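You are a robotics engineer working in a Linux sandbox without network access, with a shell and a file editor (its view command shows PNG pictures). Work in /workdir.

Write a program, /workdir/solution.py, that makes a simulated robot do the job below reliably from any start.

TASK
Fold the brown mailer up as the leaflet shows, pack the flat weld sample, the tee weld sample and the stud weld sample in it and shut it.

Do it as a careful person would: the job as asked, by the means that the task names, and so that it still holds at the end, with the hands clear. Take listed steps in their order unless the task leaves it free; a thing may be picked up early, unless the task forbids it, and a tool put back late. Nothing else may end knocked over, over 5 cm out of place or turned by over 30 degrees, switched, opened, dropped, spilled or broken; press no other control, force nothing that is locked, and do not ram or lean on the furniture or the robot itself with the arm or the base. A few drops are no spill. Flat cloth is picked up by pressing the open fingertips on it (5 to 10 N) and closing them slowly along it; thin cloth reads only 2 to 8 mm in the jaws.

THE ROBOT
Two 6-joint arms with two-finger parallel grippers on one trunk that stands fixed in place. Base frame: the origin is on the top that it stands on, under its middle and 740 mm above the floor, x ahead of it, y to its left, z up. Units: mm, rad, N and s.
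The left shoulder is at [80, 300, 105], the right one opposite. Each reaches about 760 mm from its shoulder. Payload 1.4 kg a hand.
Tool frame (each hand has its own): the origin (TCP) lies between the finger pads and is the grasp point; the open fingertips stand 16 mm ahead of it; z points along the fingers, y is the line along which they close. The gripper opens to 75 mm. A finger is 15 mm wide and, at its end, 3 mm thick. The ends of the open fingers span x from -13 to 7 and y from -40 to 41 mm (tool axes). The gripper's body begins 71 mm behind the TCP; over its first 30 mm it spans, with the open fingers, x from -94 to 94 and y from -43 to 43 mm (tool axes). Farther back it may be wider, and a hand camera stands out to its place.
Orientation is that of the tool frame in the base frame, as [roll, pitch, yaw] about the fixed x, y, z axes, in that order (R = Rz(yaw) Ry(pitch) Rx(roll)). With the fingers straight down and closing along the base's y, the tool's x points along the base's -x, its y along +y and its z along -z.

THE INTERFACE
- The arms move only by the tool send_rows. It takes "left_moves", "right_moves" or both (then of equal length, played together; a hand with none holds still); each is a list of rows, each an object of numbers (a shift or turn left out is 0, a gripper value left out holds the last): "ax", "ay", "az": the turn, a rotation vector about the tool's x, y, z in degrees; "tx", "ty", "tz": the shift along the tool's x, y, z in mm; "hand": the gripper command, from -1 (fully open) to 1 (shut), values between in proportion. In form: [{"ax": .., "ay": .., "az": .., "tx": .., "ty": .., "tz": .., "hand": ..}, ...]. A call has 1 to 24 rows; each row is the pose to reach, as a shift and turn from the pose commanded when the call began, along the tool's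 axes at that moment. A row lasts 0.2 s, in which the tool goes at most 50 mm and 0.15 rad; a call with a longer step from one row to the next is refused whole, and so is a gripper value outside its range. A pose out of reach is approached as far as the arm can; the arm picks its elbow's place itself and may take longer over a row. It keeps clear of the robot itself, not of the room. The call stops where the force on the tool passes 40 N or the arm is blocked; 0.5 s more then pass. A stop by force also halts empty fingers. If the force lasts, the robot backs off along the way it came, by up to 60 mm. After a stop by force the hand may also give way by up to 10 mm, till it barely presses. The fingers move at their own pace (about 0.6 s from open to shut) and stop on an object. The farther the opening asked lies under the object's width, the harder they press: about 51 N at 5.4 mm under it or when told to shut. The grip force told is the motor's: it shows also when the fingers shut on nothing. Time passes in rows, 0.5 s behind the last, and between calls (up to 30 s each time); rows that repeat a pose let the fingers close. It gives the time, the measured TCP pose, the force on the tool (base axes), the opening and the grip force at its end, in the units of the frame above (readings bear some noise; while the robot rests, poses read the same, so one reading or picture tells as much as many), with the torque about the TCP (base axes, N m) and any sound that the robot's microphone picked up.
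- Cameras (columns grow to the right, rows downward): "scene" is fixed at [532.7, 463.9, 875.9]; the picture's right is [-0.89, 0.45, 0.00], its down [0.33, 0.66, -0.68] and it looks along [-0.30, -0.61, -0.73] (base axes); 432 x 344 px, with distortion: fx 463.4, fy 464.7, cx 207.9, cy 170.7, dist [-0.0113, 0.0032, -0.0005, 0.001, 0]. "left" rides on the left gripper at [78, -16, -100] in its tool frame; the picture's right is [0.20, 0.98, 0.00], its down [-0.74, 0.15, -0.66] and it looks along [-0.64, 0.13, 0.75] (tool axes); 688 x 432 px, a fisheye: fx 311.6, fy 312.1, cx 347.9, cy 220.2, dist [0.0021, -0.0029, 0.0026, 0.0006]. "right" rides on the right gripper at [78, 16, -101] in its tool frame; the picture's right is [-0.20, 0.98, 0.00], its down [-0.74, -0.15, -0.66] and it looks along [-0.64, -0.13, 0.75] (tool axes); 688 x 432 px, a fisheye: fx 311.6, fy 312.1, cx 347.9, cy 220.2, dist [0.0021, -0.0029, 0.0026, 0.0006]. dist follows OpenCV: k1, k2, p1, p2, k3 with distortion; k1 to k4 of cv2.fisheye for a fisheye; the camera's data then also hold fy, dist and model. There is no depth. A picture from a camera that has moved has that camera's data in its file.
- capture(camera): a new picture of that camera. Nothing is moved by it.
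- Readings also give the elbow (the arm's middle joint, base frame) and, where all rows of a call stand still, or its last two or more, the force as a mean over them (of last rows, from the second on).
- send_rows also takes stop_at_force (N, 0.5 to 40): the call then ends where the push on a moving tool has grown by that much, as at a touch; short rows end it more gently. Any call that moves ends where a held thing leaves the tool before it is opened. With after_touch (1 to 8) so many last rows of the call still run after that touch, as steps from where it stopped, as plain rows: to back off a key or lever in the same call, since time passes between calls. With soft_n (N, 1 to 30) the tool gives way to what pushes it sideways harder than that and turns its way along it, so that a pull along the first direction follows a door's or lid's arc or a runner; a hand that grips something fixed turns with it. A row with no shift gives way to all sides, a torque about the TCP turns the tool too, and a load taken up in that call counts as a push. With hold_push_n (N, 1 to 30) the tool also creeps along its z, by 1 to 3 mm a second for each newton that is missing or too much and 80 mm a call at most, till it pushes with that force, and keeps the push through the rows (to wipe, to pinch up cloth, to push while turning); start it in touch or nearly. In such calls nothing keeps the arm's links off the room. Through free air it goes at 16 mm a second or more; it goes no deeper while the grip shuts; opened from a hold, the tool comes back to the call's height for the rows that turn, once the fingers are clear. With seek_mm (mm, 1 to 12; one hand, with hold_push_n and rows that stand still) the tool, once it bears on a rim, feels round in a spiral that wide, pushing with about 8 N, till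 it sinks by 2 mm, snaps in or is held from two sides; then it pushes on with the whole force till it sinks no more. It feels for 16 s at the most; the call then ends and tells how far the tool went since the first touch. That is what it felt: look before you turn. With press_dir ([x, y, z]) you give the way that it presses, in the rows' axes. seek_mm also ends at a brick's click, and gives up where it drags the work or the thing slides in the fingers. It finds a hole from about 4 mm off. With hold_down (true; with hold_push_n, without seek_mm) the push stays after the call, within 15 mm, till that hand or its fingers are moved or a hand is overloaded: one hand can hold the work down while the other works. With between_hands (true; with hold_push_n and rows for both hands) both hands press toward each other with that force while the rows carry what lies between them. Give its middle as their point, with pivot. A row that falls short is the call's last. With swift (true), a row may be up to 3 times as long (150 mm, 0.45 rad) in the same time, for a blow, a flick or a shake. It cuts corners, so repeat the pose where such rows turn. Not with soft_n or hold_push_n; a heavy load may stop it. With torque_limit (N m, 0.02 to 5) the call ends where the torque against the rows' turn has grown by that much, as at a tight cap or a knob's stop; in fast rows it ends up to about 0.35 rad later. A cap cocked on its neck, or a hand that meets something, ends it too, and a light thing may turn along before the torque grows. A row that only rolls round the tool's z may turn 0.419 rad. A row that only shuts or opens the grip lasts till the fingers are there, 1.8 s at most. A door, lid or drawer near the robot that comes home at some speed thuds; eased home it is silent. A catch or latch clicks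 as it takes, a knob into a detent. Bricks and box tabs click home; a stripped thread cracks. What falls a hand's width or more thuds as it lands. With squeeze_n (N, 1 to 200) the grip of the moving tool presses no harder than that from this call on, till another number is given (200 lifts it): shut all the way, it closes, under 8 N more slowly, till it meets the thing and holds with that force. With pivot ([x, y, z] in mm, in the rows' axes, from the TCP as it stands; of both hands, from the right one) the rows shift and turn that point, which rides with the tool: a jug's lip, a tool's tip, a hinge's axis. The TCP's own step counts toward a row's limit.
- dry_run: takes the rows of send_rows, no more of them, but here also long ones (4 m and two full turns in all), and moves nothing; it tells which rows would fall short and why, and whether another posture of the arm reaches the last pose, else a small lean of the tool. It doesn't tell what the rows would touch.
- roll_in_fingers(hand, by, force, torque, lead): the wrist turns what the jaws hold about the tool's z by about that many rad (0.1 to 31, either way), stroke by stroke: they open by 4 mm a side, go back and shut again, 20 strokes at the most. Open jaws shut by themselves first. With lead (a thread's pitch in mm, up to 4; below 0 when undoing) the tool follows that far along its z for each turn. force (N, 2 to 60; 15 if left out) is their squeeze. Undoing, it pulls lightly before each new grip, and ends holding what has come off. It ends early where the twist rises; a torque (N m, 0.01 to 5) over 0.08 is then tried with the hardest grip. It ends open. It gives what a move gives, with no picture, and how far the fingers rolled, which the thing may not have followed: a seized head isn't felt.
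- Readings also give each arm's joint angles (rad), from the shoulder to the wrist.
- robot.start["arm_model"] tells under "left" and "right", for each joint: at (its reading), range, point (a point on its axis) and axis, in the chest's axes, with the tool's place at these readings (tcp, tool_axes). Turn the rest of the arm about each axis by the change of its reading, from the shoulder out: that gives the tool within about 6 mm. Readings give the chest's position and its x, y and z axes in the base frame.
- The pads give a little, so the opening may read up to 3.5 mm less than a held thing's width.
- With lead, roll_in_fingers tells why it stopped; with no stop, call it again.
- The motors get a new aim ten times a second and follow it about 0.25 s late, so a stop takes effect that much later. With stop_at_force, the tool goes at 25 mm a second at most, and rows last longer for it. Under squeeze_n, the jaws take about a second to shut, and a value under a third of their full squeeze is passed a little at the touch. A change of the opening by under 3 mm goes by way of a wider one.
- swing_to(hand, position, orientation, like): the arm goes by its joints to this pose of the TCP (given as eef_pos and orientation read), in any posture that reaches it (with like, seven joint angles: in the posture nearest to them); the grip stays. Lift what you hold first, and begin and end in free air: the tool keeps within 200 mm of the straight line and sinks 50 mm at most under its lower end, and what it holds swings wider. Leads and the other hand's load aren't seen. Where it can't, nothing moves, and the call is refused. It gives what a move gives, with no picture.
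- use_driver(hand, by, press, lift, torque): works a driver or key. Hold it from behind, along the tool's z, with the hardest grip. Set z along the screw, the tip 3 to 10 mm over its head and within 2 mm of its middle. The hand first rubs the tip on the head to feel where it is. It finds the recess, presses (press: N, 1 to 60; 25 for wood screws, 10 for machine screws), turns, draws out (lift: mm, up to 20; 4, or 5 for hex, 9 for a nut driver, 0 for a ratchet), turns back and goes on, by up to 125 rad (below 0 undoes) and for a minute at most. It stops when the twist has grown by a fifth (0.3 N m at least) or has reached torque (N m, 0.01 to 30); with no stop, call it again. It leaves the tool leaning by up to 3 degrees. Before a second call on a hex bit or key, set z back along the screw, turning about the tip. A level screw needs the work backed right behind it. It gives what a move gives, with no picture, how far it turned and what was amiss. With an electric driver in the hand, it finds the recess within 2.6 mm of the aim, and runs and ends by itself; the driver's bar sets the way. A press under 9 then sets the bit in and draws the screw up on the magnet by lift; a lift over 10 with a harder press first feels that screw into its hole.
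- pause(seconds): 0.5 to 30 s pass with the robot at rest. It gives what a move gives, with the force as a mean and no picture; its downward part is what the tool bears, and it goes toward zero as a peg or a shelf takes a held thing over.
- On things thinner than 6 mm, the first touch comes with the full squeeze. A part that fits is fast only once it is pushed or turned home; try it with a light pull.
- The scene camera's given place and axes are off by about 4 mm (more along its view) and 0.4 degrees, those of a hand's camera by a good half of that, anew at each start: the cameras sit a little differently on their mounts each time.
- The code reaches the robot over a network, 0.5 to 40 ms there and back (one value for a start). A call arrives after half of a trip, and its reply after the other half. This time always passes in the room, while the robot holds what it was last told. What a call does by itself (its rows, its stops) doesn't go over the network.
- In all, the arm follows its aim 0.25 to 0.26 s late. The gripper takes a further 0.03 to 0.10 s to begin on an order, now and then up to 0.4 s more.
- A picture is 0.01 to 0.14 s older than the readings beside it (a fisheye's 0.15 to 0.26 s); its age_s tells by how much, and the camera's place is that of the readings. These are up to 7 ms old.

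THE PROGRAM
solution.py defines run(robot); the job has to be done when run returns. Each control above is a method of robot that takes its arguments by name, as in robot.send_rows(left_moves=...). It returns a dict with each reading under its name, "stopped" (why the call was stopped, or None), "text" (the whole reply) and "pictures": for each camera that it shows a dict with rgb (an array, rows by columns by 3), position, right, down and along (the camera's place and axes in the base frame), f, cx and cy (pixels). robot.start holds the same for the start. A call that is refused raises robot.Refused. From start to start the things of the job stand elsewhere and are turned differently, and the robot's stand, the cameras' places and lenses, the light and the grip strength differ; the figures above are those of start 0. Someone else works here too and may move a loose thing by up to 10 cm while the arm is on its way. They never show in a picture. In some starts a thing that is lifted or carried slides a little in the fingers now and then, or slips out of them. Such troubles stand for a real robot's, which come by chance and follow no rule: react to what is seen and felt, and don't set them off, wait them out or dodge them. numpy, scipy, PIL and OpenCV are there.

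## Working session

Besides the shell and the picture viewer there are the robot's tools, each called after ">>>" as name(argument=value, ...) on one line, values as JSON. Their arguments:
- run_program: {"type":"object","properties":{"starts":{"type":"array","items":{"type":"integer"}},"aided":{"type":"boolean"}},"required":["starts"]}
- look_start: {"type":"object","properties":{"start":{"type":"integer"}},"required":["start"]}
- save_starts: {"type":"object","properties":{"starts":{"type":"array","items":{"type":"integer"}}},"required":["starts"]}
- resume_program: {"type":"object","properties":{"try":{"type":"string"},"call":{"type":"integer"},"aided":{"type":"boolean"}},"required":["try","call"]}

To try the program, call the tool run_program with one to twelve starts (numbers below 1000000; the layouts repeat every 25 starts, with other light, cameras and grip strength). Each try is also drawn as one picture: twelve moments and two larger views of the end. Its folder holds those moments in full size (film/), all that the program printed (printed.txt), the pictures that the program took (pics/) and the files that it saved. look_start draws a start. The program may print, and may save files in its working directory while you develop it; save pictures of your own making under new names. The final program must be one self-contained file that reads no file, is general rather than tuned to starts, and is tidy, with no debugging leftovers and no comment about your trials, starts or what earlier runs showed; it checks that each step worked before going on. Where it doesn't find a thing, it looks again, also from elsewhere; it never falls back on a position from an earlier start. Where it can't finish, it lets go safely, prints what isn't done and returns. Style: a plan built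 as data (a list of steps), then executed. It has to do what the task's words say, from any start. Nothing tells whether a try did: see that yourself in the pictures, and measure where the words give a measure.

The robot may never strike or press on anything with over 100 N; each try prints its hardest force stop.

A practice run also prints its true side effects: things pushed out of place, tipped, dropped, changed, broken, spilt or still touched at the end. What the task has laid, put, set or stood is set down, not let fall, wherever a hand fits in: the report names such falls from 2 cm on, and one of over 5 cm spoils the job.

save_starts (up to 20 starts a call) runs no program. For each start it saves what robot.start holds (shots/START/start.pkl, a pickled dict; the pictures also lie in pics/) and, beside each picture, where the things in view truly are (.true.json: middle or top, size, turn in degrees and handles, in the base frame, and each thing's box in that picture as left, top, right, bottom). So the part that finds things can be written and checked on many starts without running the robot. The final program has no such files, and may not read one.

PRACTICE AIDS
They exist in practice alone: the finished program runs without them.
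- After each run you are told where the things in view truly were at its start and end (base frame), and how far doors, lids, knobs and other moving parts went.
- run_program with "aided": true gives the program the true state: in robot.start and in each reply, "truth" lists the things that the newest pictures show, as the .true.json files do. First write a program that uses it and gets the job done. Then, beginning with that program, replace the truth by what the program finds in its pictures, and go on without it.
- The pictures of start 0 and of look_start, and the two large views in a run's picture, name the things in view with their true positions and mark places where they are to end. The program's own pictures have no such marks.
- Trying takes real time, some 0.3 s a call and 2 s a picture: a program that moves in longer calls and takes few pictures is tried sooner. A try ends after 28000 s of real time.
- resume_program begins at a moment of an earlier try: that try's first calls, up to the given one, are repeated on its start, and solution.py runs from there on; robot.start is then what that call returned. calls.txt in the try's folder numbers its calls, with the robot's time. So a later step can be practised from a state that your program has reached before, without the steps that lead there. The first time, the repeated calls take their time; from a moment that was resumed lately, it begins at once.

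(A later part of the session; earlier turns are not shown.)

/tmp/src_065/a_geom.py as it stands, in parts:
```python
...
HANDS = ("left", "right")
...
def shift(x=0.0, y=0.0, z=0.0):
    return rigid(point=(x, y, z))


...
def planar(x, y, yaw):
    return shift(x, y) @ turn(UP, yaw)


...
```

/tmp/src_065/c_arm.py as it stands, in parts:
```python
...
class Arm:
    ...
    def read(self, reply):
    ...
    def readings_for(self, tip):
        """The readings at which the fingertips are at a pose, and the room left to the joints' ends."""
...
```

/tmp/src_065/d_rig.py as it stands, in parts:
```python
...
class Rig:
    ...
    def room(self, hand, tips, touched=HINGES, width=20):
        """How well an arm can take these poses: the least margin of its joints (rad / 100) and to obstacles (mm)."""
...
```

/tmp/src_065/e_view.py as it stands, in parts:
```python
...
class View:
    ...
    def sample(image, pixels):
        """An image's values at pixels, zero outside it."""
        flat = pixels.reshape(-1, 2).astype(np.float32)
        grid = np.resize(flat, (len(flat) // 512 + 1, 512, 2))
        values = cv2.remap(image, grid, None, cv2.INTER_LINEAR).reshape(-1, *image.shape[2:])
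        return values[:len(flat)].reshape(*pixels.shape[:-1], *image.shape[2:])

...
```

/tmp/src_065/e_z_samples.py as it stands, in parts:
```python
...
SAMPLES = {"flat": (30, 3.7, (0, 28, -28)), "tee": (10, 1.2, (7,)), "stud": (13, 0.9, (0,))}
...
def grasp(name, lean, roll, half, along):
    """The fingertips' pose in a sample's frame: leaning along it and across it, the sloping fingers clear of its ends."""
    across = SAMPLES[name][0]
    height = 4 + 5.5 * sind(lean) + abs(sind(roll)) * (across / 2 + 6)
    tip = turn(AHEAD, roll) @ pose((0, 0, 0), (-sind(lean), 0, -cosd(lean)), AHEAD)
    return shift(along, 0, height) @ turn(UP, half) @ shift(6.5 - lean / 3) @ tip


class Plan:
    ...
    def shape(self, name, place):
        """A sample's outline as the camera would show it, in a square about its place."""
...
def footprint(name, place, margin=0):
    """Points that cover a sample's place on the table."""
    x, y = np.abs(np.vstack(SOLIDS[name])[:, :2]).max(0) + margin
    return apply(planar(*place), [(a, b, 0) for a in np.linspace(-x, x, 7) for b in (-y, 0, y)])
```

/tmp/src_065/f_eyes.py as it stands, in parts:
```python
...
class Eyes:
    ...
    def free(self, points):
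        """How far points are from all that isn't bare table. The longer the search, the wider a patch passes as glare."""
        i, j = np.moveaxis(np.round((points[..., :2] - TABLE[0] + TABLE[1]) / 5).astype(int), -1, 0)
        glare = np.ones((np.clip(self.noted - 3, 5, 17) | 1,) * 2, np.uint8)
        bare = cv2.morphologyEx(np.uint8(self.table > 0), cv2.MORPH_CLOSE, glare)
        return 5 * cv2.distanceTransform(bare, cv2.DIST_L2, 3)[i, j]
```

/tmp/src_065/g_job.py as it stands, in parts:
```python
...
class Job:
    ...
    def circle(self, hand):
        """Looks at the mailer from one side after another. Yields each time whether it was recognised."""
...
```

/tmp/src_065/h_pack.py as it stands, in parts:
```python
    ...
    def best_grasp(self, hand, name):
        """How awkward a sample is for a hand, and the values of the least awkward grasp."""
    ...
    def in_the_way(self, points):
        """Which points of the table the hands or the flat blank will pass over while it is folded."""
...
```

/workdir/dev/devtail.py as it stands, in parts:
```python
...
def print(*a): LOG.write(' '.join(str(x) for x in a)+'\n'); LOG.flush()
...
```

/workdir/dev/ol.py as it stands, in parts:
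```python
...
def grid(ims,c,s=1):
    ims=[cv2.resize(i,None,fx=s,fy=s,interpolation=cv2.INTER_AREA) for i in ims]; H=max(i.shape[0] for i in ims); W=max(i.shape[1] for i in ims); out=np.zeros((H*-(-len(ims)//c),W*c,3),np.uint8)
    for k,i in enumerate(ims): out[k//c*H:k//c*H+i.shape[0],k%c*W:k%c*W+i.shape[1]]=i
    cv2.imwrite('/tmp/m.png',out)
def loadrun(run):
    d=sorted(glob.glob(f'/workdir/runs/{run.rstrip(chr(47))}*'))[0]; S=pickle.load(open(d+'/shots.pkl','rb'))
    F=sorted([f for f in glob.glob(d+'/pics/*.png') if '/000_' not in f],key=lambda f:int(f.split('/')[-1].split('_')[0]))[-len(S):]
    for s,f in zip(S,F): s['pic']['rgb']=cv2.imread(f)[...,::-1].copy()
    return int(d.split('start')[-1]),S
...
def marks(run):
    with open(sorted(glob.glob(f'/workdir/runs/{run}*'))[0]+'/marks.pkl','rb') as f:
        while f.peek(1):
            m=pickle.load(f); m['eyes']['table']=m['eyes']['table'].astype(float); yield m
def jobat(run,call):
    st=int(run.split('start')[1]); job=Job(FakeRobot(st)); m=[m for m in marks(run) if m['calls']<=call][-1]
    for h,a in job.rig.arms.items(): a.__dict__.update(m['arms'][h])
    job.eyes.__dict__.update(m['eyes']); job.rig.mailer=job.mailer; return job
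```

```bash
cd /workdir; sed 's/  */ /g' runs/065_start24/log.txt | cut -c1-150 | grep -v "^#" | awk 'NR<=400' | grep -vE "^[0-9]+ samples *$" | head -150
```

```text
1 wait M176,-69,77
== 2 0 find the mailer t=1
5 look r s240 d -2,-2,-1 
5 samples tee 0.54 d-541,80,100 flat 0.49 d191,-108,9
8 look r s279 d 0,-3,-1 
8 samples tee 0.61 d1,-3,3
11 look r s234 d 0,-1,-1 
11 samples tee 0.48 d-125,19,18
14 look r s275 d 1,-1,-1 
14 samples stud 0.69 d4,3,0
== 14 1 aim the right hand t=20
18 look l s308 d 1,-1,-1 
18 samples stud 0.57 d2,-3,0 tee 0.59 d3,-1,3
21 look l s210 d 1,0,-1 
21 samples stud 0.55 d2,1,0 flat 0.66 d4,1,0
24 look l s296 d 0,-1,-1 
24 samples stud 0.85 d2,-3,0 tee 0.54 d-449,-186,-67
27 look l s284 d 0,-1,-1 
27 samples tee 0.46 d-433,-235,-179 flat 0.48 d236,-445,88
== 27 2 aim the left hand t=45
32 samples flat 0.66 d17,3,0
36 samples flat 0.73 d6,1,-2 stud 0.76 d-3,1,-2
37 l 274,63,32 e 1,2,1 F 2,0,3 w63.8/0 flat:162,280,9/2/t0 
38 l 274,63,32 e -1,0,1 F 1,-2,2 w63.8/0 flat:165,300,9/3/t0 
40 samples tee 0.67 d-125,35,162 flat 0.66 d2,1,-1
45 samples tee 0.66 d-124,35,166 flat 0.57 d2,1,1
49 samples flat 0.82 d2,1,-1 stud 0.90 d0,1,0
52 samples stud 0.91 d-1,-2,-2 tee 0.86 d1,-2,1
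55 samples stud 0.92 d-3,-1,0 flat 0.81 d0,1,-1
59 samples stud 0.66 d3,3,-2 tee 0.50 d-188,201,-14
65 samples stud 0.92 d-3,-1,0 flat 0.82 d0,1,-1
69 samples tee 0.48 d-430,-146,14
73 samples flat 0.62 d-221,221,-3
80 samples flat 0.58 d-270,220,-3
83 samples flat 0.65 d-538,-962,87
87 samples stud 0.88 d0,-2,0 tee 0.78 d1,-2,3
92 samples tee 0.51 d-434,-159,33
102 samples tee 0.71 d-3,3,3 flat 0.60 d86,218,-3
108 samples flat 0.81 d2,1,-1 tee 0.66 d0,0,3 stud 0.59 d1,1,0
111 samples tee 0.63 d1,-1,3
115 samples tee 0.58 d4,-3,1 stud 0.75 d3,-3,0
120 samples tee 0.56 d3,0,1 flat 0.58 d-393,-61,-44
124 samples flat 0.79 d2,3,-1
Trying to clear the flat sample away: the flat sample isn't to be seen.
TROUBLE recover
126 look s s123 d 0,0,0 
130 look l s296 d 1,-2,-1 
134 look r s255 d 1,-2,-1 
== 134 recovered t=226
139 samples flat 0.79 d1,2,-1 stud 0.90 d0,1,0
142 samples stud 0.90 d-1,-3,-2 tee 0.84 d1,-3,1
145 samples stud 0.92 d-3,-1,0 flat 0.81 d0,1,-1
149 samples stud 0.66 d1,1,-2 tee 0.49 d-189,198,-16
155 samples stud 0.92 d-3,-1,0 flat 0.82 d0,1,-1
159 samples tee 0.49 d-431,-147,14
163 samples flat 0.63 d-235,220,-3
167 samples flat 0.63 d-177,223,-3
172 samples flat 0.62 d-250,222,-3
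177 samples flat 0.62 d-193,223,-3
182 samples flat 0.62 d-271,221,-3
186 samples tee 0.52 d-455,-37,6 flat 0.53 d-176,224,-3
189 samples flat 0.61 d-563,178,87
192 samples flat 0.57 d-143,221,-3
195 samples flat 0.58 d-272,220,-3
202 samples flat 0.57 d-279,220,-3
205 samples flat 0.65 d-538,-1024,87
209 samples stud 0.85 d0,-3,-2 tee 0.78 d1,-2,3
214 samples tee 0.59 d2,-1,7
224 samples tee 0.73 d-2,2,5 flat 0.60 d85,218,-3
230 samples flat 0.78 d2,1,1 tee 0.68 d0,1,1 stud 0.55 d1,1,0
233 samples tee 0.65 d1,0,3
237 samples stud 0.76 d2,-3,0 tee 0.59 d4,-2,1
242 samples tee 0.57 d3,1,3 flat 0.56 d-388,-64,-44
246 samples flat 0.79 d2,2,-1
253 samples stud 0.93 d-3,-1,0 flat 0.81 d0,1,-1
257 samples tee 0.50 d-431,-147,14
261 samples flat 0.63 d-238,220,-3
Trying to clear the flat sample away: the flat sample isn't to be seen.
TROUBLE recover
263 look s s223 d 1,0,-1 
267 look l s301 d 1,-2,-1 
271 look r s253 d 1,-1,-1 
== 271 recovered t=466
276 samples tee 0.53 d-448,-26,125 flat 0.53 d-186,223,-3
279 samples flat 0.61 d-563,177,87
282 samples flat 0.57 d-147,220,-3
== 282 3 clear the flat sample away t=487
288 samples stud 0.84 d0,-3,-4 tee 0.89 d1,-2,1
292 samples stud 0.86 d-1,-2,-2 tee 0.88 d1,-1,1
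295 l 183,-109,24 e -1,-2,-3 F -1,0,-5 w9.4/60 tee:324,86,26/167/t0 
296 l 183,-109,32 e -1,-2,-4 F -1,0,-5 w9.4/60 tee:324,86,33/167/t0 
297 l 183,-109,48 e -2,-1,-4 F 0,0,-4 w9.4/59 tee:324,86,49/167/t0 
299 l 503,-20,48 e -2,2,-2 F 3,-4,-1 w9.4/60 tee:309,412,53/24/t1 
302 l 503,-20,14 e 0,0,1 F 0,1,1 w9.4/60 tee:311,414,22/25/t1 
303 l 503,-20,4 e 1,0,1 F 0,1,1 w9.4/59 tee:311,415,12/25/t1 
305 l 503,-20,89 e 3,-3,-2 F 1,0,-3 w18.4/0 tee:312,416,9/24/t0 
== 305 4 clear the tee sample away t=528
310 samples stud 0.89 d-1,-4,0
313 samples stud 0.66 d-1,-5,0
Trying to clear the stud sample away: the stud sample isn't in the left hand.
TROUBLE recover
321 look s s153 d 1,0,0 
325 look l s310 d 1,-1,0 
329 look r s254 d 1,-1,0 
== 329 recovered t=560
334 samples flat 0.79 d2,2,-1 stud 0.90 d1,2,0
338 samples stud 0.90 d-1,-4,-2
341 samples stud 0.66 d-1,-5,-2
Trying to clear the stud sample away: the stud sample isn't in the left hand.
TROUBLE recover
345 l 199,22,4 e 3,3,1 F -1,0,5 w60.1/0 M178,-70,76 
349 look s s155 d 1,1,0 
353 look l s298 d 2,0,0 
357 look r s249 d 1,-1,0 
== 357 recovered t=596
362 samples stud 0.88 d1,2,0 flat 0.79 d1,2,-1
366 samples stud 0.89 d0,-3,0
369 samples stud 0.65 d0,-4,-2
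Trying to clear the stud sample away: the stud sample isn't in the left hand.
TROUBLE recover
377 look s s156 d 1,0,0 
381 look l s307 d 0,-1,0 
385 look r s253 d 1,-1,0 
== 385 recovered t=633
390 samples stud 0.89 d1,1,0 flat 0.79 d1,2,-1
394 samples stud 0.90 d0,-4,0
397 samples stud 0.66 d0,-5,0 tee 0.46 d64,-464,-3
Trying to clear the stud sample away: the stud sample isn't in the left hand.
== 399 GAVE UP 5 t=655
```

```bash
cd /workdir; for s in 3 1 13 12; do n=$(grep -n "lower_lid" runs/065_start$s/log.txt | head -1 | cut -d: -f1); echo "## $s"; sed -n "$((n-4)),$((n+12))p" runs/065_start$s/log.txt | sed 's/  */ /g' | cut -c1-140; done; for s in 2 3 24 13 20; do n=$(grep -n "lower_lid" runs/064_start$s/log.txt | head -1 | cut -d: -f1); echo "## 064 $s"; sed -n "$((n)),$((n+12))p" runs/064_start$s/log.txt | sed 's/  */ /g' | grep -E "look|=" | head -3 | cut -c1-140; done
```

```text
## 3
# route r 27 rows margin 1, 0.4s
853 look r s159 d 1,0,0 inner+:90/87 
858 r 24,-54,40 e -2,2,1 F -5,3,1 w2.7/28 M245,-2,-73 
862 look r s174 d 1,0,0 inner+:91/87 top-:94/92 
-- 862 lower_lid
863 r 24,-55,208 e -2,2,1 F -2,2,0 w49.9/0 
865 r 40,68,218 e 3,0,0 F 1,-7,-4 w45.9/0 
867 look r s58 d 1,-1,0 inner+:91/87 top-:95/92 inner-:91/88 
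868 r 40,68,218 e 1,0,-2 F 0,8,4 w45.9/0 
869 r 40,68,218 e 0,0,-1 F 1,2,-1 w45.9/0 
870 r 22,55,151 e -4,1,13 F 5,2,11 w31.1/0 lid=-2 tuck=104 
871 r 31,-13,128 e -13,-6,14 F -2,-3,9 w30.8/0 M254,13,-66 lid=46 tuck=72 tee@39,-22,12/-91/t0 
872 r 31,-13,128 e 4,1,-5 F -1,-1,4 w31.3/1 lid=49 tuck=91 
873 r 31,-13,128 e 4,2,-5 F -3,-5,0 w31.2/1 
874 r 31,-13,128 e 4,2,-4 F -1,-5,0 w31.2/1 
875 r 29,-35,103 e 5,-5,-6 F 1,4,4 w31.1/0 back=89 lid=67 tuck=76 
876 r 29,-35,103 e 3,-3,-5 F 4,-3,0 w31.1/0 tuck=80 
## 1
1068 r 24,-56,40 e 1,6,-5 F -2,-1,0 w2.6/30 M276,-4,-92 front=91 flat@-17,25,12/3/t0 
1069 r 24,-54,40 e 2,5,-4 F 5,-5,0 w2.6/30 M278,-5,-93 
1071 r 22,-59,40 e 3,7,-4 F -6,5,2 w2.6/30 M251,-4,-74 
1075 look r s162 d 0,1,0 tuck:80/74 top-:95/91 
-- 1075 lower_lid
1076 r 22,-59,204 e -1,8,-6 F 0,1,-2 w49.8/0 
1078 r 39,63,214 e 7,5,-4 F -1,-2,0 w47.8/0 
1080 look r s62 d 0,1,0 tuck:80/74 wing-:90/88 top-:95/91 
1081 r 39,63,213 e 2,4,-1 F 0,2,1 w47.8/0 
1082 r 39,63,213 e 0,4,-1 F 1,-2,-3 w47.8/0 
1083 r 39,63,213 e -1,3,-1 F 1,-2,-3 w47.8/0 
1084 r 19,55,151 e -4,2,12 F 5,3,12 w31.0/1 lid=-3 tuck=104 
1085 r 26,-17,128 e -10,-5,11 F -1,-1,8 w30.8/0 M266,10,-68 lid=49 tuck=75 tee@36,-21,12/-90/t0 
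1086 r 26,-17,128 e 6,1,-7 F 0,3,4 w31.2/1 back=87 tuck=90 
1087 r 26,-17,128 e 5,0,-6 F 0,6,3 w31.2/0 
1088 r 26,-17,128 e 4,0,-5 F 0,2,0 w31.2/0 tuck=88 
1089 r 24,-39,103 e 3,-4,-7 F 2,4,4 w31.2/0 back=91 lid=65 tuck=75 
## 13
843 look r s182 d 0,1,0 front:84/91 tuck:81/74 
845 r 26,-51,40 e -4,-3,-4 F -6,2,3 w3.0/12 M255,-2,-92 front=86 
848 r 27,-49,40 e -6,-4,-4 F -5,5,0 w2.3/51 M239,-1,-73 
852 look r s121 d 3,2,1 tuck:80/74 
-- 852 lower_lid
853 r 27,-49,204 e -6,-8,-6 F 1,2,-3 w49.5/0 
855 r 38,68,213 e -4,-13,-5 F 0,3,2 w47.5/0 
857 look r s75 d 3,1,1 tuck:80/74 
858 r 38,68,213 e -1,2,-2 F 0,-8,-5 w47.5/0 
859 r 38,68,213 e -1,0,0 F 0,-5,-3 w47.5/0 
860 r 19,57,151 e -1,-3,3 F 1,4,5 w31.4/0 lid=2 tuck=121 
861 r 19,7,128 e -5,5,4 F 1,3,5 w35.3/0 back=91 lid=17 tuck=124 
862 r 20,8,128 e -4,4,3 F -1,5,6 w31.7/3 tuck=128 
863 r 20,8,128 e -2,4,2 F -3,6,6 w32.0/3 lid=20 
864 r 20,8,128 e -2,3,2 F -4,4,3 w32.0/3 
865 r 16,-12,103 e 1,-10,-5 F -2,5,3 w31.7/3 M237,-6,-73 lid=55 tuck=120 
866 r 16,-12,103 e 2,-9,-5 F -2,-1,4 w31.7/3 
## 12
# route r 26 rows margin 0, 0.5s
875 look r s156 d 2,1,0 tuck:81/76 top-:93/91 
880 r 24,-52,40 e 0,0,2 F -5,4,4 w2.5/51 M243,-3,-73 
884 look r s128 d 0,1,0 tuck:81/76 top-:93/91 
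-- 884 lower_lid
885 r 24,-52,204 e 0,1,-1 F 1,1,-3 w49.7/0 
887 r 39,67,214 e 2,-2,-1 F 0,-6,-4 w48.1/0 
889 look r s62 d 0,1,0 tuck:81/76 top-:93/91 
890 r 39,67,213 e 1,-1,0 F 1,-7,-4 w48.1/0 
891 r 19,57,151 e -1,-3,0 F 2,6,5 w31.4/0 lid=2 tuck=124 
892 r 19,4,128 e -2,5,1 F 2,5,6 w29.4/3 back=91 lid=22 tuck=129 
893 r 19,9,128 e -1,3,0 F -1,5,2 w29.3/2 M239,-4,-74 lid=20 tuck=133 
894 r 18,-8,103 e 0,-9,-4 F 0,2,3 w34.4/1 M234,-7,-75 lid=51 tuck=126 
895 r 19,-7,103 e 1,-3,-4 F 1,-5,2 w32.2/1 tuck=134 top-=90 
896 r 18,-4,103 e 1,1,-1 F -1,3,2 w32.2/1 M229,-9,-71 lid=42 tuck=140 top+=90 inner+=90 flat@-7,31,12/179/t0 tee@-47,-13,12/-91/t0 
897 r 17,-14,75 e 1,1,1 F 0,1,5 w29.9/4 lid=66 tuck=143 
898 r 17,-33,85 e 2,10,-2 F -1,-2,2 w52.4/1 tuck=105 inner-=90 
## 064 2
1035 look r s36 d 1,2,0 tuck:81/74 wing-:91/86 
1036 r 18,55,151 e -5,3,12 F 5,1,11 w31.4/0 lid=-3 tuck=105 
1037 r 18,5,128 e -2,0,3 F 0,1,3 w31.7/3 back=91 lid=23 tuck=121 
## 064 3
858 look r s65 d 1,0,0 tuck:80/72 wing+:92/88 inner+:91/88 top-:94/91 
859 r 21,56,151 e -1,-4,2 F 1,4,4 w31.8/0 lid=2 tuck=121 
860 r 21,6,128 e -1,2,2 F 0,0,5 w30.9/1 back=91 lid=22 tuck=127 
## 064 24
846 look r s57 d -2,-1,-1 top-:94/89 
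847 r 21,55,151 e 0,-4,2 F 2,6,5 w31.9/0 lid=3 tuck=121 
848 r 20,1,128 e 0,2,2 F 1,5,5 w33.1/8 back=91 lid=24 
## 064 13
849 look r s48 d 0,-1,-1 
852 r 22,57,151 e -2,-5,2 F 2,5,4 w31.7/0 lid=3 tuck=120 
853 r 21,5,128 e -2,2,3 F 0,5,6 w30.4/3 back=91 lid=24 tuck=125 
## 064 20
788 look r s95 d 0,0,0 tuck:81/77 top-:95/92 
789 r 25,57,151 e -5,4,12 F 5,-5,8 w31.4/0 M242,4,-72 lid=-6 tuck=105 
790 r 24,5,128 e -2,2,3 F 2,1,4 w31.0/2 back=91 lid=22 tuck=123 top-=91 inner-=88 
```

```bash
cd /workdir; sed 's/  */ /g' runs/065_start21/log.txt | cut -c1-150 | grep -v "^#" | grep -vE "^[0-9]+ samples *$" | sed -n '18,62p'; grep -E "^==|stud:|tee:|flat:" runs/064_start21/log.txt | sed 's/  */ /g' | head -24 | cut -c1-120; sed -n '310,320p' runs/065_start24/calls.txt | cut -c1-200; cat /tmp/fs.py
```

```text
29 samples flat 0.90 d-1,1,-1 tee 0.58 d-1,2,-3
32 samples flat 0.91 d-2,1,1 tee 0.48 d286,-14,-147
35 l 300,128,24 e -1,0,-2 F 0,-1,-8 w29.8/53 flat:244,62,26/38/t0 
36 l 300,128,32 e 0,0,-4 F -1,-1,-7 w29.8/53 flat:244,63,32/38/t0 
37 l 300,128,48 e -1,-3,-4 F 0,-1,-6 w29.8/52 flat:246,61,49/38/t1 
38 l 541,198,48 e 1,-1,-1 F 3,-3,-3 w29.8/52 flat:246,317,52/96/t1 
40 l 541,198,14 e 0,2,2 F -1,0,-2 w29.8/52 flat:243,316,21/96/t1 
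41 l 541,198,14 e 0,1,-1 F -1,-1,-1 w29.8/52 flat:244,317,18/95/t0 
42 l 541,198,4 e 0,1,0 F 0,1,5 w29.8/52 flat:244,317,9/95/t0 
== 44 3 clear the flat sample away t=68
48 samples flat 0.79 d-2,-1,1
52 samples tee 0.54 d-250,-711,-57
56 samples flat 0.64 d2,-9,-1 tee 0.77 d1,1,-1
60 samples tee 0.76 d0,-1,1
64 samples tee 0.51 d-96,14,149
69 samples tee 0.76 d0,-1,-1
73 l 350,295,6 e 0,0,1 F -1,0,6 w10.6/53 tee:89,146,10/-35/t2 
74 l 350,295,26 e -2,-2,-2 F 0,-1,-5 w9.6/52 tee:89,143,26/-35/t6 
75 l 350,295,34 e -3,-3,-3 F 0,0,-5 w9.6/52 tee:90,141,33/-35/t6 
76 l 350,295,48 e -2,-2,-2 F 0,-1,-5 w9.6/52 tee:89,143,48/-35/t6 
77 l 571,144,48 e -1,1,-1 F -2,6,-2 w9.6/53 tee:317,322,51/94/t1 
79 l 571,144,44 e -1,1,0 F 0,5,-2 w9.6/52 tee:318,322,48/95/t1 
80 l 571,144,14 e 0,-1,1 F -1,1,1 w9.6/52 tee:320,322,19/95/t1 
81 l 571,144,4 e 0,-1,1 F 1,-3,7 w9.6/52 tee:320,322,9/95/t1 
== 83 4 clear the tee sample away t=119
87 samples tee 0.56 d-311,-178,21
91 samples flat 0.61 d-369,100,85
95 samples tee 0.55 d-418,-841,162
101 samples tee 0.49 d-413,-843,158 flat 0.65 d-633,-992,-5
105 samples stud 0.85 d3,0,-1 tee 0.46 d74,-443,167
110 samples tee 0.56 d-313,-174,31
114 samples flat 0.69 d-3,8,1 tee 0.72 d-5,3,-3
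120 samples tee 0.84 d-1,2,-3
126 samples flat 0.92 d-1,1,1 tee 0.81 d-1,0,-3
129 samples tee 0.47 d65,-973,171
133 samples tee 0.50 d-536,-440,-177
138 samples stud 0.85 d-3,7,-1 flat 0.59 d-470,-82,44
142 samples flat 0.78 d-2,0,1 tee 0.79 d-2,-1,-1
145 samples tee 0.53 d-488,-887,175
149 samples flat 0.64 d2,-9,-1 tee 0.84 d2,-1,1
153 samples tee 0.54 d-311,-178,21
157 samples flat 0.61 d-422,100,85
161 samples tee 0.55 d-420,-842,160
167 samples tee 0.50 d-413,-843,158 flat 0.65 d-633,-990,-5
171 samples stud 0.85 d3,-1,-1 tee 0.46 d74,-444,171
== 2 0 find the mailer t=1
== 11 1 aim the right hand t=16
== 24 2 aim the left hand t=38
37 r 302,127,24 e 1,1,-3 F 1,0,-7 w29.8/52 flat:244,62,22/38/t0 
38 r 302,127,32 e 3,-1,-3 F 7,-2,-3 w29.8/52 flat:245,64,31/38/t0 
39 r 302,127,48 e 5,-2,-6 F 2,0,-6 w29.8/53 flat:246,66,44/38/t0 
40 r -236,-103,48 e 0,3,-4 F -4,-6,-4 w29.8/52 flat:285,-521,49/-134/t1 
43 r -236,-103,14 e -1,-1,2 F -1,0,-1 w29.8/52 flat:289,-524,22/-135/t0 
45 r -236,-103,4 e -1,1,-1 F 0,1,0 w29.8/52 flat:288,-522,9/-135/t0 
== 47 3 clear the flat sample away t=75
77 l 349,295,26 e -1,-2,-2 F 1,0,-4 w9.6/53 tee:90,143,26/-35/t6 
78 l 349,295,34 e -3,-2,-3 F -1,-2,-4 w9.6/53 tee:90,141,33/-35/t6 
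79 l 349,295,48 e -3,-3,-2 F 1,1,-3 w9.6/52 tee:90,142,48/-35/t6 
81 l 514,205,48 e -1,-1,1 F 1,-4,0 w9.6/53 tee:231,296,52/178/t2 
82 l 514,205,44 e -2,1,1 F 1,-1,0 w9.6/52 tee:228,296,48/179/t2 
84 l 514,205,14 e 0,0,1 F 0,-1,2 w9.6/53 tee:230,297,18/-180/t2 
85 l 514,205,4 e 0,1,2 F -1,0,13 w9.6/52 tee:230,297,10/-180/t2 
== 87 4 clear the tee sample away t=130
131 l 331,380,29 e -3,1,-3 F 0,0,-4 w11.8/52 stud:5,162,27/111/t1 
132 l 331,380,37 e -4,1,-2 F 0,-1,-4 w11.8/52 stud:5,161,35/111/t1 
133 l 331,380,48 e -3,1,-2 F 1,0,-4 w11.8/53 stud:5,162,47/111/t1 
134 l 599,142,49 e -1,10,-2 F 0,1,2 w11.8/53 stud:306,349,50/102/t2 
135 l 599,142,49 e 0,3,-1 F 2,-3,0 w11.8/53 stud:312,348,51/100/t0 
137 l 599,142,19 e 0,1,1 F 0,0,2 w11.8/53 stud:315,347,23/100/t0 
310 538.4 s capture
311 540.0 s send_rows
312 541.0 s pause
313 541.1 s capture
314 542.7 s send_rows
315 543.9 s send_rows
316 544.6 s send_rows
317 545.8 s send_rows
318 546.7 s send_rows
319 547.7 s send_rows
320 548.7 s pause
exec(open('/workdir/dev/ol.py').read())
ims=[]
for call in (93,170,245,284):
    job=jobat("064_start2",call); job.eyes.noted=int(sys.argv[1]); t=job.eyes.table
    im=np.zeros(t.shape+(3,),np.uint8); im[t>0]=(200,200,200); im[t<0]=(0,0,160)
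    g=np.stack(np.meshgrid(np.arange(t.shape[0])*5+300-720,np.arange(t.shape[1])*5-720,[0],indexing='ij'),-1)[:,:,0].astype(float)
    w=job.in_the_way(g); im[w]=im[w]//2+np.array((80,40,0),np.uint8)
    for n in SAMPLES:
        p=job.eyes.sample(n)
        if p is not None: cv2.circle(im,(int((p[1]+720)/5),int((p[0]+420)/5)),3,(0,255,0),-1)
    ims.append(im[50:190][::-1,::-1].copy())
    if job.eyes.sample('stud') is not None:
      for h in HANDS:
        c,v=job.best_grasp(h,'stud'); print(call,h,round(c),v,v and job.free_spot(h,'stud',grasp('stud',v[0],0,*v[2:])))
grid(ims,2,2.5)
```

```bash
cd /workdir; for s in 1 3; do n=$(grep -n "Trying to shut" runs/065_start$s/log.txt | head -1 | cut -d: -f1); echo "## $s"; sed -n "$((n-1)),\$p" runs/065_start$s/log.txt | sed 's/  */ /g' | grep -E "look|=|--|Try" | grep -v "^#"| cut -c1-135; done
```

```text
## 1
1107 look r s46 d -3,-3,-1 tuck:72/68 top+:92/90 wing-:90/88 top-:95/91 inner-:92/88 
Trying to shut the lid: the lid has sprung open.
1109 look s s204 d -7,-3,-1 back:81/84 tuck:73/68 top+:92/90 top-:96/91 inner-:92/88 
1113 look l s119 d -4,-1,-1 back:81/84 tuck:73/68 outer-:92/90 top-:94/91 inner-:93/88 
1117 look r s150 d -3,-1,-1 tuck:73/68 inner+:92/90 
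== 1117 recovered t=1898
-- 1117 lower_lid
1121 look r s122 d -3,-1,-1 tuck:73/68 inner+:92/90 top-:94/91 inner-:93/88 
1124 r 19,1,129 e 0,-6,0 F -1,-3,5 w30.2/1 lid=44 tuck=114 
1125 r 19,-21,105 e 1,-3,-3 F 0,-2,1 w29.2/1 lid=66 tuck=103 
1126 r 19,-21,105 e 1,-3,-3 F 0,1,-1 w32.4/6 tuck=100 
1128 r 19,-21,105 e 1,-2,-1 F 1,4,2 w31.2/0 lid=64 
1130 r 20,-33,75 e -2,-1,0 F 3,-2,6 w31.2/0 lid=82 tuck=97 
1131 r 17,-59,85 e 11,15,-9 F -1,-4,0 w52.0/0 M275,13,-64 front=89 lid=89 tuck=89 
-- 1133 press_lid
1134 r 16,-66,67 e 4,-17,-3 F 0,-1,4 w63.8/0 lid=90 
1135 r 16,-66,67 e 6,-17,-7 F -2,1,3 w63.8/0 tuck=86 
1136 wait front=87 lid=93
1137 r 18,-67,75 e -1,-10,1 F 1,0,-3 w63.8/0 M276,15,-64 lid=86 tuck=90 
1138 r 12,-76,165 e 3,11,-3 F -1,-2,-3 w64.0/0 M283,18,-60 lid=68 tuck=94 
1140 look r s-82 d -6,2,0 front:90/87 lid:89/68 tuck:88/94 top-:94/91 inner-:93/88 
== 1140 22 shut the lid t=1950
== 1145 23 take the hands away t=1961
## 3
891 look r s-49 d -10,-10,0 back:87/91 lid:50/54 tuck:70/54 inner+:91/88 top-:95/91 inner-:91/88 
Trying to shut the lid: the lid has sprung open.
893 look s s136 d -10,-6,1 back:84/91 tuck:69/54 inner+:91/88 top-:94/91 inner-:91/88 
897 look l FAILED s-130 d -10,-6,1 back:84/91 tuck:69/54 top-:94/91 
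900 look l s67 d -11,-6,1 front:88/91 back:86/91 tuck:69/54 top-:94/91 
904 look r s61 d -10,-8,1 front:88/91 back:86/91 tuck:68/54 top-:94/91 
== 904 recovered t=1567
-- 904 lower_lid
909 look r FAILED s35 d -10,-8,1 front:88/91 back:86/91 tuck:68/54 top-:94/91 
912 look r s141 d -4,-2,1 front:88/91 tuck:68/54 inner+:91/88 top-:94/91 
916 look r s114 d -4,-1,1 front:89/91 tuck:66/54 top-:94/91 
918 r 20,-42,101 e 2,0,-2 F 0,-2,4 w31.0/0 M261,20,-62 back=84 lid=63 tuck=87 tee@39,-33,12/-95/t0 
919 r 18,-51,93 e 3,-6,-7 F 0,-6,-2 w31.0/0 M270,27,-58 lid=77 tuck=74 tee@38,-47,12/-99/t0 
922 r 18,-54,93 e 1,0,0 F 2,-1,1 w30.9/0 M272,29,-57 lid=73 tee@37,-51,12/-100/t0 
923 r 18,-57,83 e 0,1,3 F 1,3,3 w31.0/0 lid=75 tuck=72 
924 r 17,-58,75 e 0,0,2 F 1,2,2 w31.0/0 lid=78 
925 r 10,-87,85 e 7,-2,-7 F -2,-5,-2 w52.2/0 M278,33,-54 lid=68 tuck=77 tee:250,-30,12/-157/t0 
926 r 10,-87,85 e 2,-3,-2 F 1,2,1 w52.2/0 lid=65 
-- 927 press_lid
928 r 7,-95,67 e 0,-15,-4 F 1,0,4 w64.1/0 lid=55 tuck=70 
929 r 7,-95,67 e 6,-16,-13 F -1,-3,0 w64.1/0 tuck=73 
931 r 7,-95,75 e -5,-1,4 F 0,-1,-2 w64.1/0 lid=44 tuck=77 
932 r 7,-95,165 e 2,7,0 F -1,1,-3 w64.1/0 tuck=65 
934 look r FAILED s-50 d -29,-21,-12 front:89/91 lid:40/43 tuck:74/65 top-:94/91 
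937 look r s-75 d 1,0,0 lid:40/43 tuck:73/65 top-:94/91 inner-:91/88 
Trying to shut the lid: the lid has sprung open.
939 look s s171 d 0,-2,-1 lid:40/43 tuck:70/65 wing-:80/94 top-:94/91 inner-:91/88 
942 look l s120 d 1,0,0 tuck:70/65 inner+:91/88 wing-:80/94 inner-:92/88 tee@39,-22,12/-92/t0
946 look r s98 d 0,0,0 tuck:70/65 inner+:91/88 wing-:80/94 top-:94/91 inner-:92/88 
== 946 recovered t=1656
-- 946 lower_lid
950 look r s127 d 0,0,0 tuck:70/65 inner+:91/88 wing-:81/94 top-:94/91 inner-:92/88 
952 r 19,-21,124 e -4,-4,4 F 2,-4,6 w30.4/0 M290,44,-46 lid=51 tuck=85 
953 r 16,-46,99 e -1,-3,-1 F 0,-6,0 w31.4/0 M294,49,-43 lid=74 tuck=68 inner-=88 
956 r 16,-46,99 e 1,4,1 F 0,0,1 w31.4/0 lid=71 
957 r 15,-47,97 e 2,4,-1 F 2,6,1 w31.4/0 lid=74 
960 r 15,-54,75 e -2,-7,-7 F 2,2,1 w31.3/0 lid=81 tuck=74 
961 r 14,-55,75 e -2,-3,0 F 2,1,1 w31.3/0 lid=76 tuck=78 
963 r 13,-56,75 e -1,-1,1 F 0,-3,3 w31.3/0 tuck=80 
964 r 2,-85,85 e 3,-1,-5 F -1,-5,-1 w52.3/0 M302,56,-38 lid=67 tuck=78 
-- 966 press_lid
967 r 0,-91,67 e 0,-14,-2 F 0,0,3 w64.2/0 lid=58 tuck=73 
970 r 0,-91,75 e -4,-4,4 F 1,0,-3 w64.2/0 lid=47 tuck=76 
971 r 0,-91,165 e 0,5,-1 F -1,1,-3 w64.3/0 lid=43 tuck=63 
973 look r s-60 d 2,-1,0 tuck:70/63 inner+:91/88 wing-:81/93 top-:94/91 inner-:92/88 
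Trying to shut the lid: the lid has sprung open.
975 look s s132 d 0,-1,0 tuck:68/63 inner+:91/88 wing-:81/93 top-:94/91 
979 look l s74 d 0,0,0 tuck:68/63 inner+:91/88 wing-:79/93 top-:94/91 
983 look r s78 d 0,0,0 tuck:68/63 wing+:79/94 outer+:87/90 inner+:91/88 wing-:79/93 top-:94/91 inner-:92/88 
== 983 recovered t=1732
-- 983 lower_lid
987 look r s135 d 0,-1,0 tuck:67/63 wing+:79/94 outer+:87/90 inner+:91/88 wing-:79/93 top-:94/91 inner-:92/88 
988 r 20,-5,123 e -3,-7,3 F 1,-4,6 w30.4/0 lid=48 tuck=109 
989 r 20,-23,98 e -1,-4,-2 F -3,-7,-1 w31.6/0 lid=69 tuck=99 
992 r 20,-24,96 e 1,-3,-2 F 2,5,0 w31.7/1 lid=71 
995 r 19,-34,75 e -1,-1,2 F 3,1,2 w31.6/0 lid=83 tuck=94 
996 r 20,-56,85 e 5,8,-4 F -1,-6,0 w52.2/0 M305,60,-37 lid=86 tuck=92 
-- 998 press_lid
999 r 19,-62,67 e 1,-15,-2 F 1,4,4 w64.1/0 lid=98 tuck=80 
1005 look r s51 d 3,3,0 back:89/84 lid:89/97 tuck:88/82 outer+:87/90 inner+:92/88 wing-:79/93 top-:96/91 inner-:94/88 
== 1005 22 shut the lid t=1782
== 1010 23 take the hands away t=1790
```

```bash
cd /workdir; cat > /tmp/t4.py <<'EOF'
exec(open('/workdir/dev/ol.py').read())
for m in marks('065_start24'):
    if m['calls'] in (315,343,371,399): a=m['arms']['left']; print(m['calls'],a['width'],a['goal'][:3,3],a['goal'][:3,2],a['goal'][:3,1],m['things']['stud weld sample']['centre'],m['things']['stud weld sample']['yaw'],m['things']['stud weld sample']['tilt'])
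st,S=loadrun('065_start24')
grid([s['pic']['rgb'][...,::-1] for s in S if s['call'] in (310,313,49,55)],2,0.9)
job=jobat('065_start24',126); job.eyes.sightings['flat']=[(1,(165.,300.,3.))]
HOPELESS=400
for h in HANDS: print(h,job.best_grasp(h,'flat'))
EOF
python3 /tmp/t4.py; grep -B8 -A3 "stud:" runs/064_start24/log.txt | sed 's/  */ /g' | head -24; for r in 064 065; do for d in runs/${r}_start*; do grep -B3 "22 shut" $d/log.txt | grep look | tail -1 | sed 's/  */ /g' | cut -c1-110; done; done
```

```text
315 36.4 [204.8 128.8   4. ] [ 0.  0. -1.] [ 0.9 -0.4  0. ] [203.0, 127.0, 13.0] 64.0 2
343 36.3 [205.1 128.7   4. ] [ 0.  0. -1.] [ 0.9 -0.5  0. ] [202.0, 128.0, 12.0] 64.0 4
371 36.3 [205.6 130.9   4. ] [ 0.  0. -1.] [ 0.9 -0.4  0. ] [204.0, 129.0, 12.0] 66.0 4
399 36.3 [206.6 130.9   4. ] [ 0.  0. -1.] [ 0.9 -0.4  0. ] [204.0, 129.0, 12.0] 66.0 4
left (np.float64(174.3381043365897), (0, -28, 180, 0))
right (np.float64(210.15017809643675), (12, 28, 0, 28))
113 r 177,-109,48 e 0,-1,-4 F 2,-1,-2 w9.3/60 tee:324,87,43/167/t1 
115 r -296,-195,48 e 4,2,-2 F 0,-5,-1 w9.3/59 tee:294,-403,48/-23/t1 
117 r -296,-195,45 e 0,1,0 F 1,4,-2 w9.3/59 tee:294,-406,47/-24/t0 
118 r -296,-195,15 e -1,0,1 F 1,0,2 w9.3/60 tee:295,-407,19/-25/t0 
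119 r -296,-195,5 e 1,1,1 F 0,-3,6 w9.3/59 tee:294,-407,9/-25/t0 
== 121 4 clear the tee sample away t=178
126 samples stud 0.88 d2,2,0 tee 0.48 d87,669,-153
129 samples stud 0.77 d3,1,-2 tee 0.46 d71,536,121
132 r 198,17,25 e 3,-1,-1 F -6,1,-2 w12.0/60 stud:204,130,29/64/t2 
133 r 198,17,33 e 2,0,-3 F -3,1,-4 w12.0/60 stud:204,130,35/64/t2 
134 r 198,17,48 e 4,0,-4 F 1,0,-4 w12.0/60 stud:205,131,48/64/t2 
135 r -273,-107,48 e -1,-1,0 F 1,-4,0 w11.8/60 stud:219,-360,56/69/t3 
136 r -273,-107,45 e -1,1,0 F 1,-3,1 w12.0/60 stud:217,-359,53/70/t3 
137 r -273,-107,15 e -1,2,0 F 1,1,1 w12.0/59 stud:216,-359,24/70/t3 
139 r -273,-107,5 e 1,1,0 F 0,0,1 w12.0/60 stud:218,-358,14/70/t2 
== 141 5 clear the stud sample away t=208
145 look r s187 d 0,1,-1 
150 r 51,-77,1 e 2,-2,0 F -2,2,24 w65.1/12 M179,-70,76 
--
699 r 56,-17,92 e 1,-1,3 F -1,0,1 w9.3/60 tee@44,-19,98/-90/t4 
701 look r s120 d 0,-2,0 
703 r 56,-16,17 e -1,-2,1 F 0,0,2 w9.3/59 tee@42,-19,22/-90/t4 
705 r 56,-16,7 e -1,-1,2 F -3,2,11 w9.3/59 tee@41,-18,13/-90/t4 
709 look r s116 d 0,-2,0 
978 look r s39 d 8,3,0 front:86/91 back:90/83 inner-:100/90 
883 look r s87 d 2,2,0 lid:88/92 top+:91/89 top-:93/88 
819 look r s87 d 2,-1,0 lid:87/93 top-:96/90 
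918 look r s48 d 3,6,-1 front:80/91 back:90/84 tuck:87/90 top-:94/90 inner-:93/90 
914 look r s89 d 1,-2,0 lid:88/85 tuck:88/94 wing-:92/-31 inner-:94/84 
871 look r s76 d 3,1,0 lid:88/91 top-:97/91 inner-:92/88 
949 look r s169 d 4,6,0 front:87/91 back:90/84 tuck:90/87 outer+:86/90 inner+:91/88 wing-:88/95 inner-:94/89 
810 look r s120 d 1,1,0 lid:87/92 top-:95/90 inner-:92/89 
1140 look r s-82 d -6,2,0 front:90/87 lid:89/68 tuck:88/94 top-:94/91 inner-:93/88 
917 look r s128 d -1,-1,0 lid:89/84 tuck:88/95 top+:92/89 top-:94/89 
884 look r s76 d 1,1,0 lid:89/92 top-:93/90 
895 look r s120 d 2,1,0 lid:88/94 top-:96/91 
1005 look r s51 d 3,3,0 back:89/84 lid:89/97 tuck:88/82 outer+:87/90 inner+:92/88 wing-:79/93 top-:96/91 inner
806 look r s120 d 1,0,0 lid:88/91 top-:96/91 inner-:92/89 
```

View /tmp/m.png

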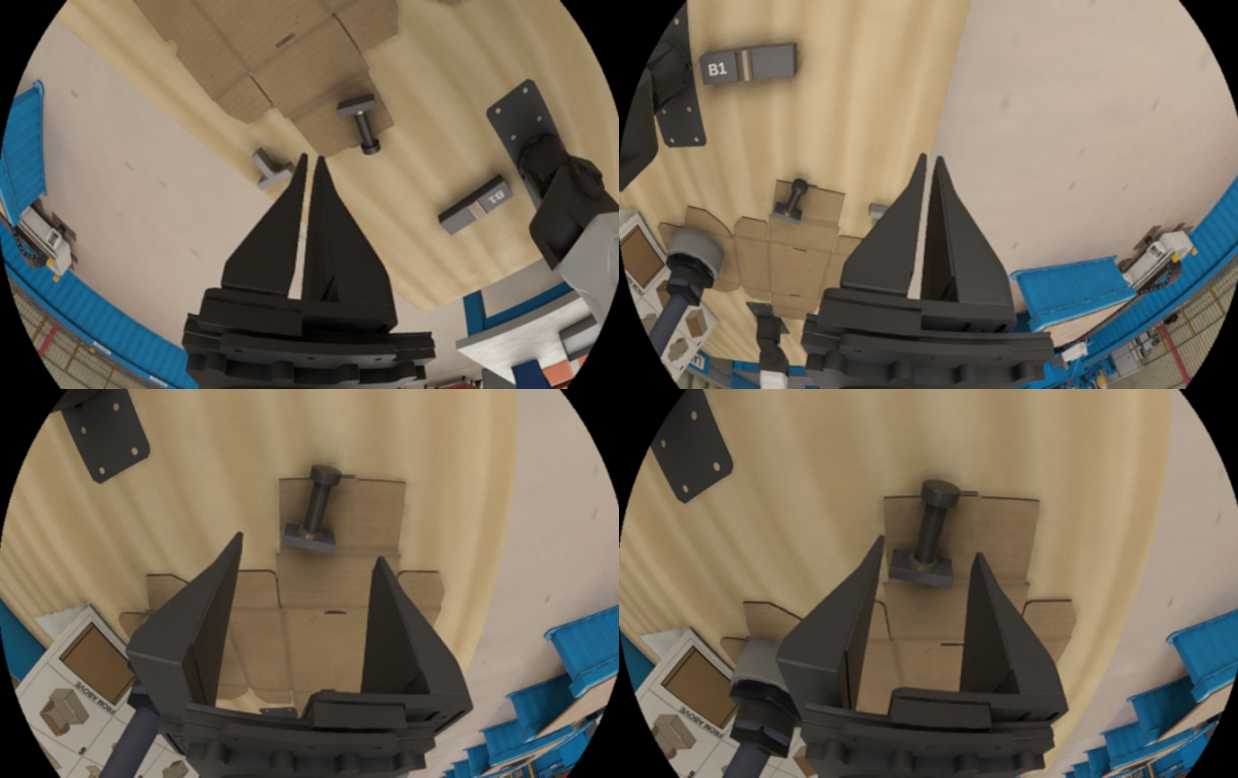

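```bash
cd /workdir; cat > /tmp/t5.py <<'EOF'
exec(open('/workdir/dev/ol.py').read())
job=jobat('065_start24',126); job.eyes.sightings['flat']=[(1,(165.,300.,3.))]
rig=job.rig
for hand in HANDS:
  out=[]
  for along,lean,roll,half in product((28,-28,40,-40),(0,12,25,38,50),(0,16,-16,28,-28,40,-40),(0,180)):
    tip=planar(165,300,3)@grasp('flat',lean,roll,half,along); out.append((round(rig.room(hand,[tip,tip@shift(z=-50)],(),64)),round(100*rig.arms[hand].readings_for(tip)[1]),along,lean,roll,half))
  print(hand,sorted(out)[::-1][:8])
ims=[]
for run,call in (("065_start21",27),("065_start21",83),("065_start21",250)):
    job=jobat(run,call); t=job.eyes.table
    im=np.zeros(t.shape+(3,),np.uint8); im[t>0]=(200,200,200); im[t<0]=(0,0,160)
    g=np.stack(np.meshgrid(np.arange(t.shape[0])*5+300-720,np.arange(t.shape[1])*5-720,[0],indexing='ij'),-1)[:,:,0].astype(float)
    w=job.in_the_way(g); im[w]=im[w]//2+np.array((80,40,0),np.uint8)
    for n in SAMPLES:
        p=job.eyes.sample(n)
        if p is not None: cv2.circle(im,(int((p[1]+720)/5),int((p[0]+420)/5)),3,(0,255,0),-1)
    ims.append(im[50:190][::-1,::-1].copy())
print(job.in_the_way(footprint('stud',(7,166,112))).any(), job.eyes.sample('stud'), [job.best_grasp(h,'stud') for h in HANDS])
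grid(ims,2,2)
EOF
python3 /tmp/t5.py
```

```text
left [(11, 39, 40, 0, -40, 180), (7, 37, 28, 0, -40, 180), (-4, 49, 40, 0, -28, 180), (-5, 46, 40, 12, -40, 180), (-8, 43, 28, 12, -40, 180), (-9, 47, 28, 0, -28, 180), (-10, -14, 40, 12, 40, 0), (-14, -18, 28, 25, 40, 0)]
right [(9, 13, 40, 12, 40, 0), (4, 50, 40, 0, -40, 180), (4, 5, 40, 12, 28, 0), (0, 4, 28, 25, 40, 0), (-2, 15, 28, 12, 40, 0), (-2, 1, 40, 25, 40, 0), (-3, 50, 28, 0, -40, 180), (-8, 13, 28, 12, 28, 0)]
False (np.float64(4.0), np.float64(173.0), np.float64(111.0)) [(np.float64(73.08287435567368), (12, 0, 0, 0)), (np.float64(219.91987059585244), (38, -28, 180, 0))]
```

View /tmp/m.png

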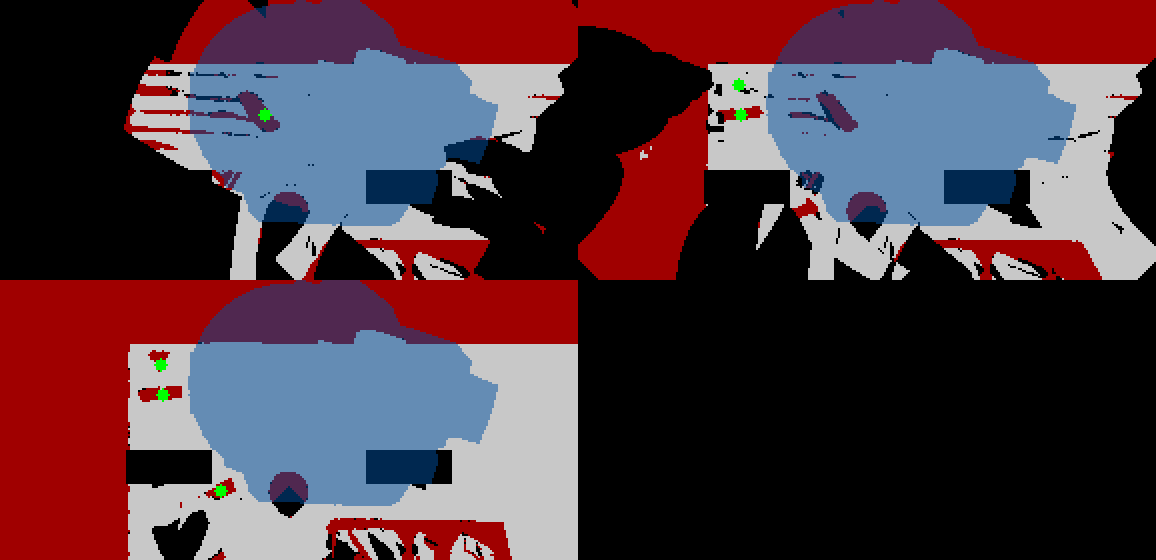

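```bash
cd /workdir; grep -nE "tee:|^==|STOP|thud|heard" runs/065_start2/log.txt | sed 's/  */ /g' | cut -c1-170 | head -50
```

```text
2:== 2 0 find the mailer t=1
9:== 11 1 aim the right hand t=17
18:== 24 2 aim the left hand t=41
28:== 47 3 clear the flat sample away t=78
34:70 l 280,-156,24 e -3,-2,-2 F 0,0,-4 w9.6/56 tee:227,210,27/-174/t1 
35:71 l 280,-156,32 e -4,-1,-2 F 0,-1,-4 w9.6/56 tee:227,210,35/-174/t1 
36:72 l 280,-156,48 e -5,-2,-2 F -1,-1,-4 w9.6/57 tee:228,209,51/-174/t1 
37:73 l 548,-186,48 e -3,-2,1 F 3,-3,-1 w9.6/57 tee:161,471,54/-119/t1 
38:74 l 548,-186,44 e -2,1,2 F -1,1,1 w9.6/57 tee:159,470,51/-120/t0 
39:76 l 548,-186,14 e 0,1,-1 F -2,0,2 w9.6/57 tee:159,472,19/-120/t0 
40:77 l 548,-186,4 e 0,-1,0 F 0,1,1 w9.6/57 tee:159,473,9/-120/t0 
41: [('heard', 'thud')]
42:78 l 548,-186,4 e 0,-1,0 F 1,-1,1 w17.6/0 tee:160,472,-391/-120/t0 
43: [('heard', 'thud, thud, thud')]
44:79 l 548,-186,89 e 2,-4,-3 F 1,0,-2 w17.6/0 tee:159,468,-731/-126/t0 
45:== 79 4 clear the tee sample away t=119
63:== 138 5 clear the stud sample away t=212
67:149 r -25,-67,20 e 1,-9,-2 F -2,1,3 w59.8/0 front=7 STOP stopped in row 4 (right hand): the force on the tool passed its limit at 40 N (the reading
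68:150 r -25,-66,25 e 3,-3,2 F -2,1,4 w60.2/0 M170,-108,111 STOP stopped in row 7 (right hand): the force on the tool passed its limit at 40 N (the reading
87:== 200 6 raise the front wall t=333
102:== 230 7 square the front wall t=391
118:== 262 8 raise the first side's edge t=455
134:== 294 9 raise the second side's edge t=509
152:== 342 10 fold the first back ear t=599
170:== 388 11 fold the second back ear t=694
177:== 412 12 fold the first front ear t=744
185:== 437 13 fold the second front ear t=790
511:== 853 recovered t=1486
540:== 879 recovered t=1546
569:== 905 recovered t=1615
580:== 914 GAVE UP 14 t=1638
```

```bash
cd /workdir; cat > /tmp/t6.py <<'EOF'
exec(open('/workdir/dev/ol.py').read())
ims=[]
for run,call in (("065_start2",47),("065_start2",79),("065_start2",138),("064_start2",284)):
    job=jobat(run,call); t=job.eyes.table; print(job.eyes.noted)
    im=np.zeros(t.shape+(3,),np.uint8); im[t>0]=(200,200,200); im[t<0]=(0,0,160)
    g=np.stack(np.meshgrid(np.arange(t.shape[0])*5+300-720,np.arange(t.shape[1])*5-720,[0],indexing='ij'),-1)[:,:,0].astype(float)
    f=job.eyes.free(g); im[(f>0)&(t<=0)]=(0,200,200)
    w=job.in_the_way(g); im[w]=im[w]//2+np.array((80,40,0),np.uint8)
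    for n in SAMPLES:
        p=job.eyes.sample(n)
        if p is not None: cv2.circle(im,(int((p[1]+720)/5),int((p[0]+420)/5)),3,(0,255,0),-1)
    ims.append(im[50:190][::-1,::-1].copy())
st,S=loadrun('065_start2')
ims=[cv2.resize(i,None,fx=2,fy=2,interpolation=cv2.INTER_NEAREST) for i in ims]+[cv2.resize(s['pic']['rgb'][...,::-1],(446,280)) for s in S if 47<s['call']<66][:4]
print([(s['call'],s['cam']) for s in S if s['call']<80])
grid(ims,2,1)
EOF
python3 /tmp/t6.py
```

```text
7
10
18
0
[(2, 'scene'), (5, 'right'), (8, 'right'), (11, 'right'), (15, 'left'), (18, 'left'), (21, 'left'), (24, 'left'), (30, 'right'), (34, 'right'), (51, 'left'), (55, 'right'), (59, 'left'), (63, 'left'), (67, 'left')]
```

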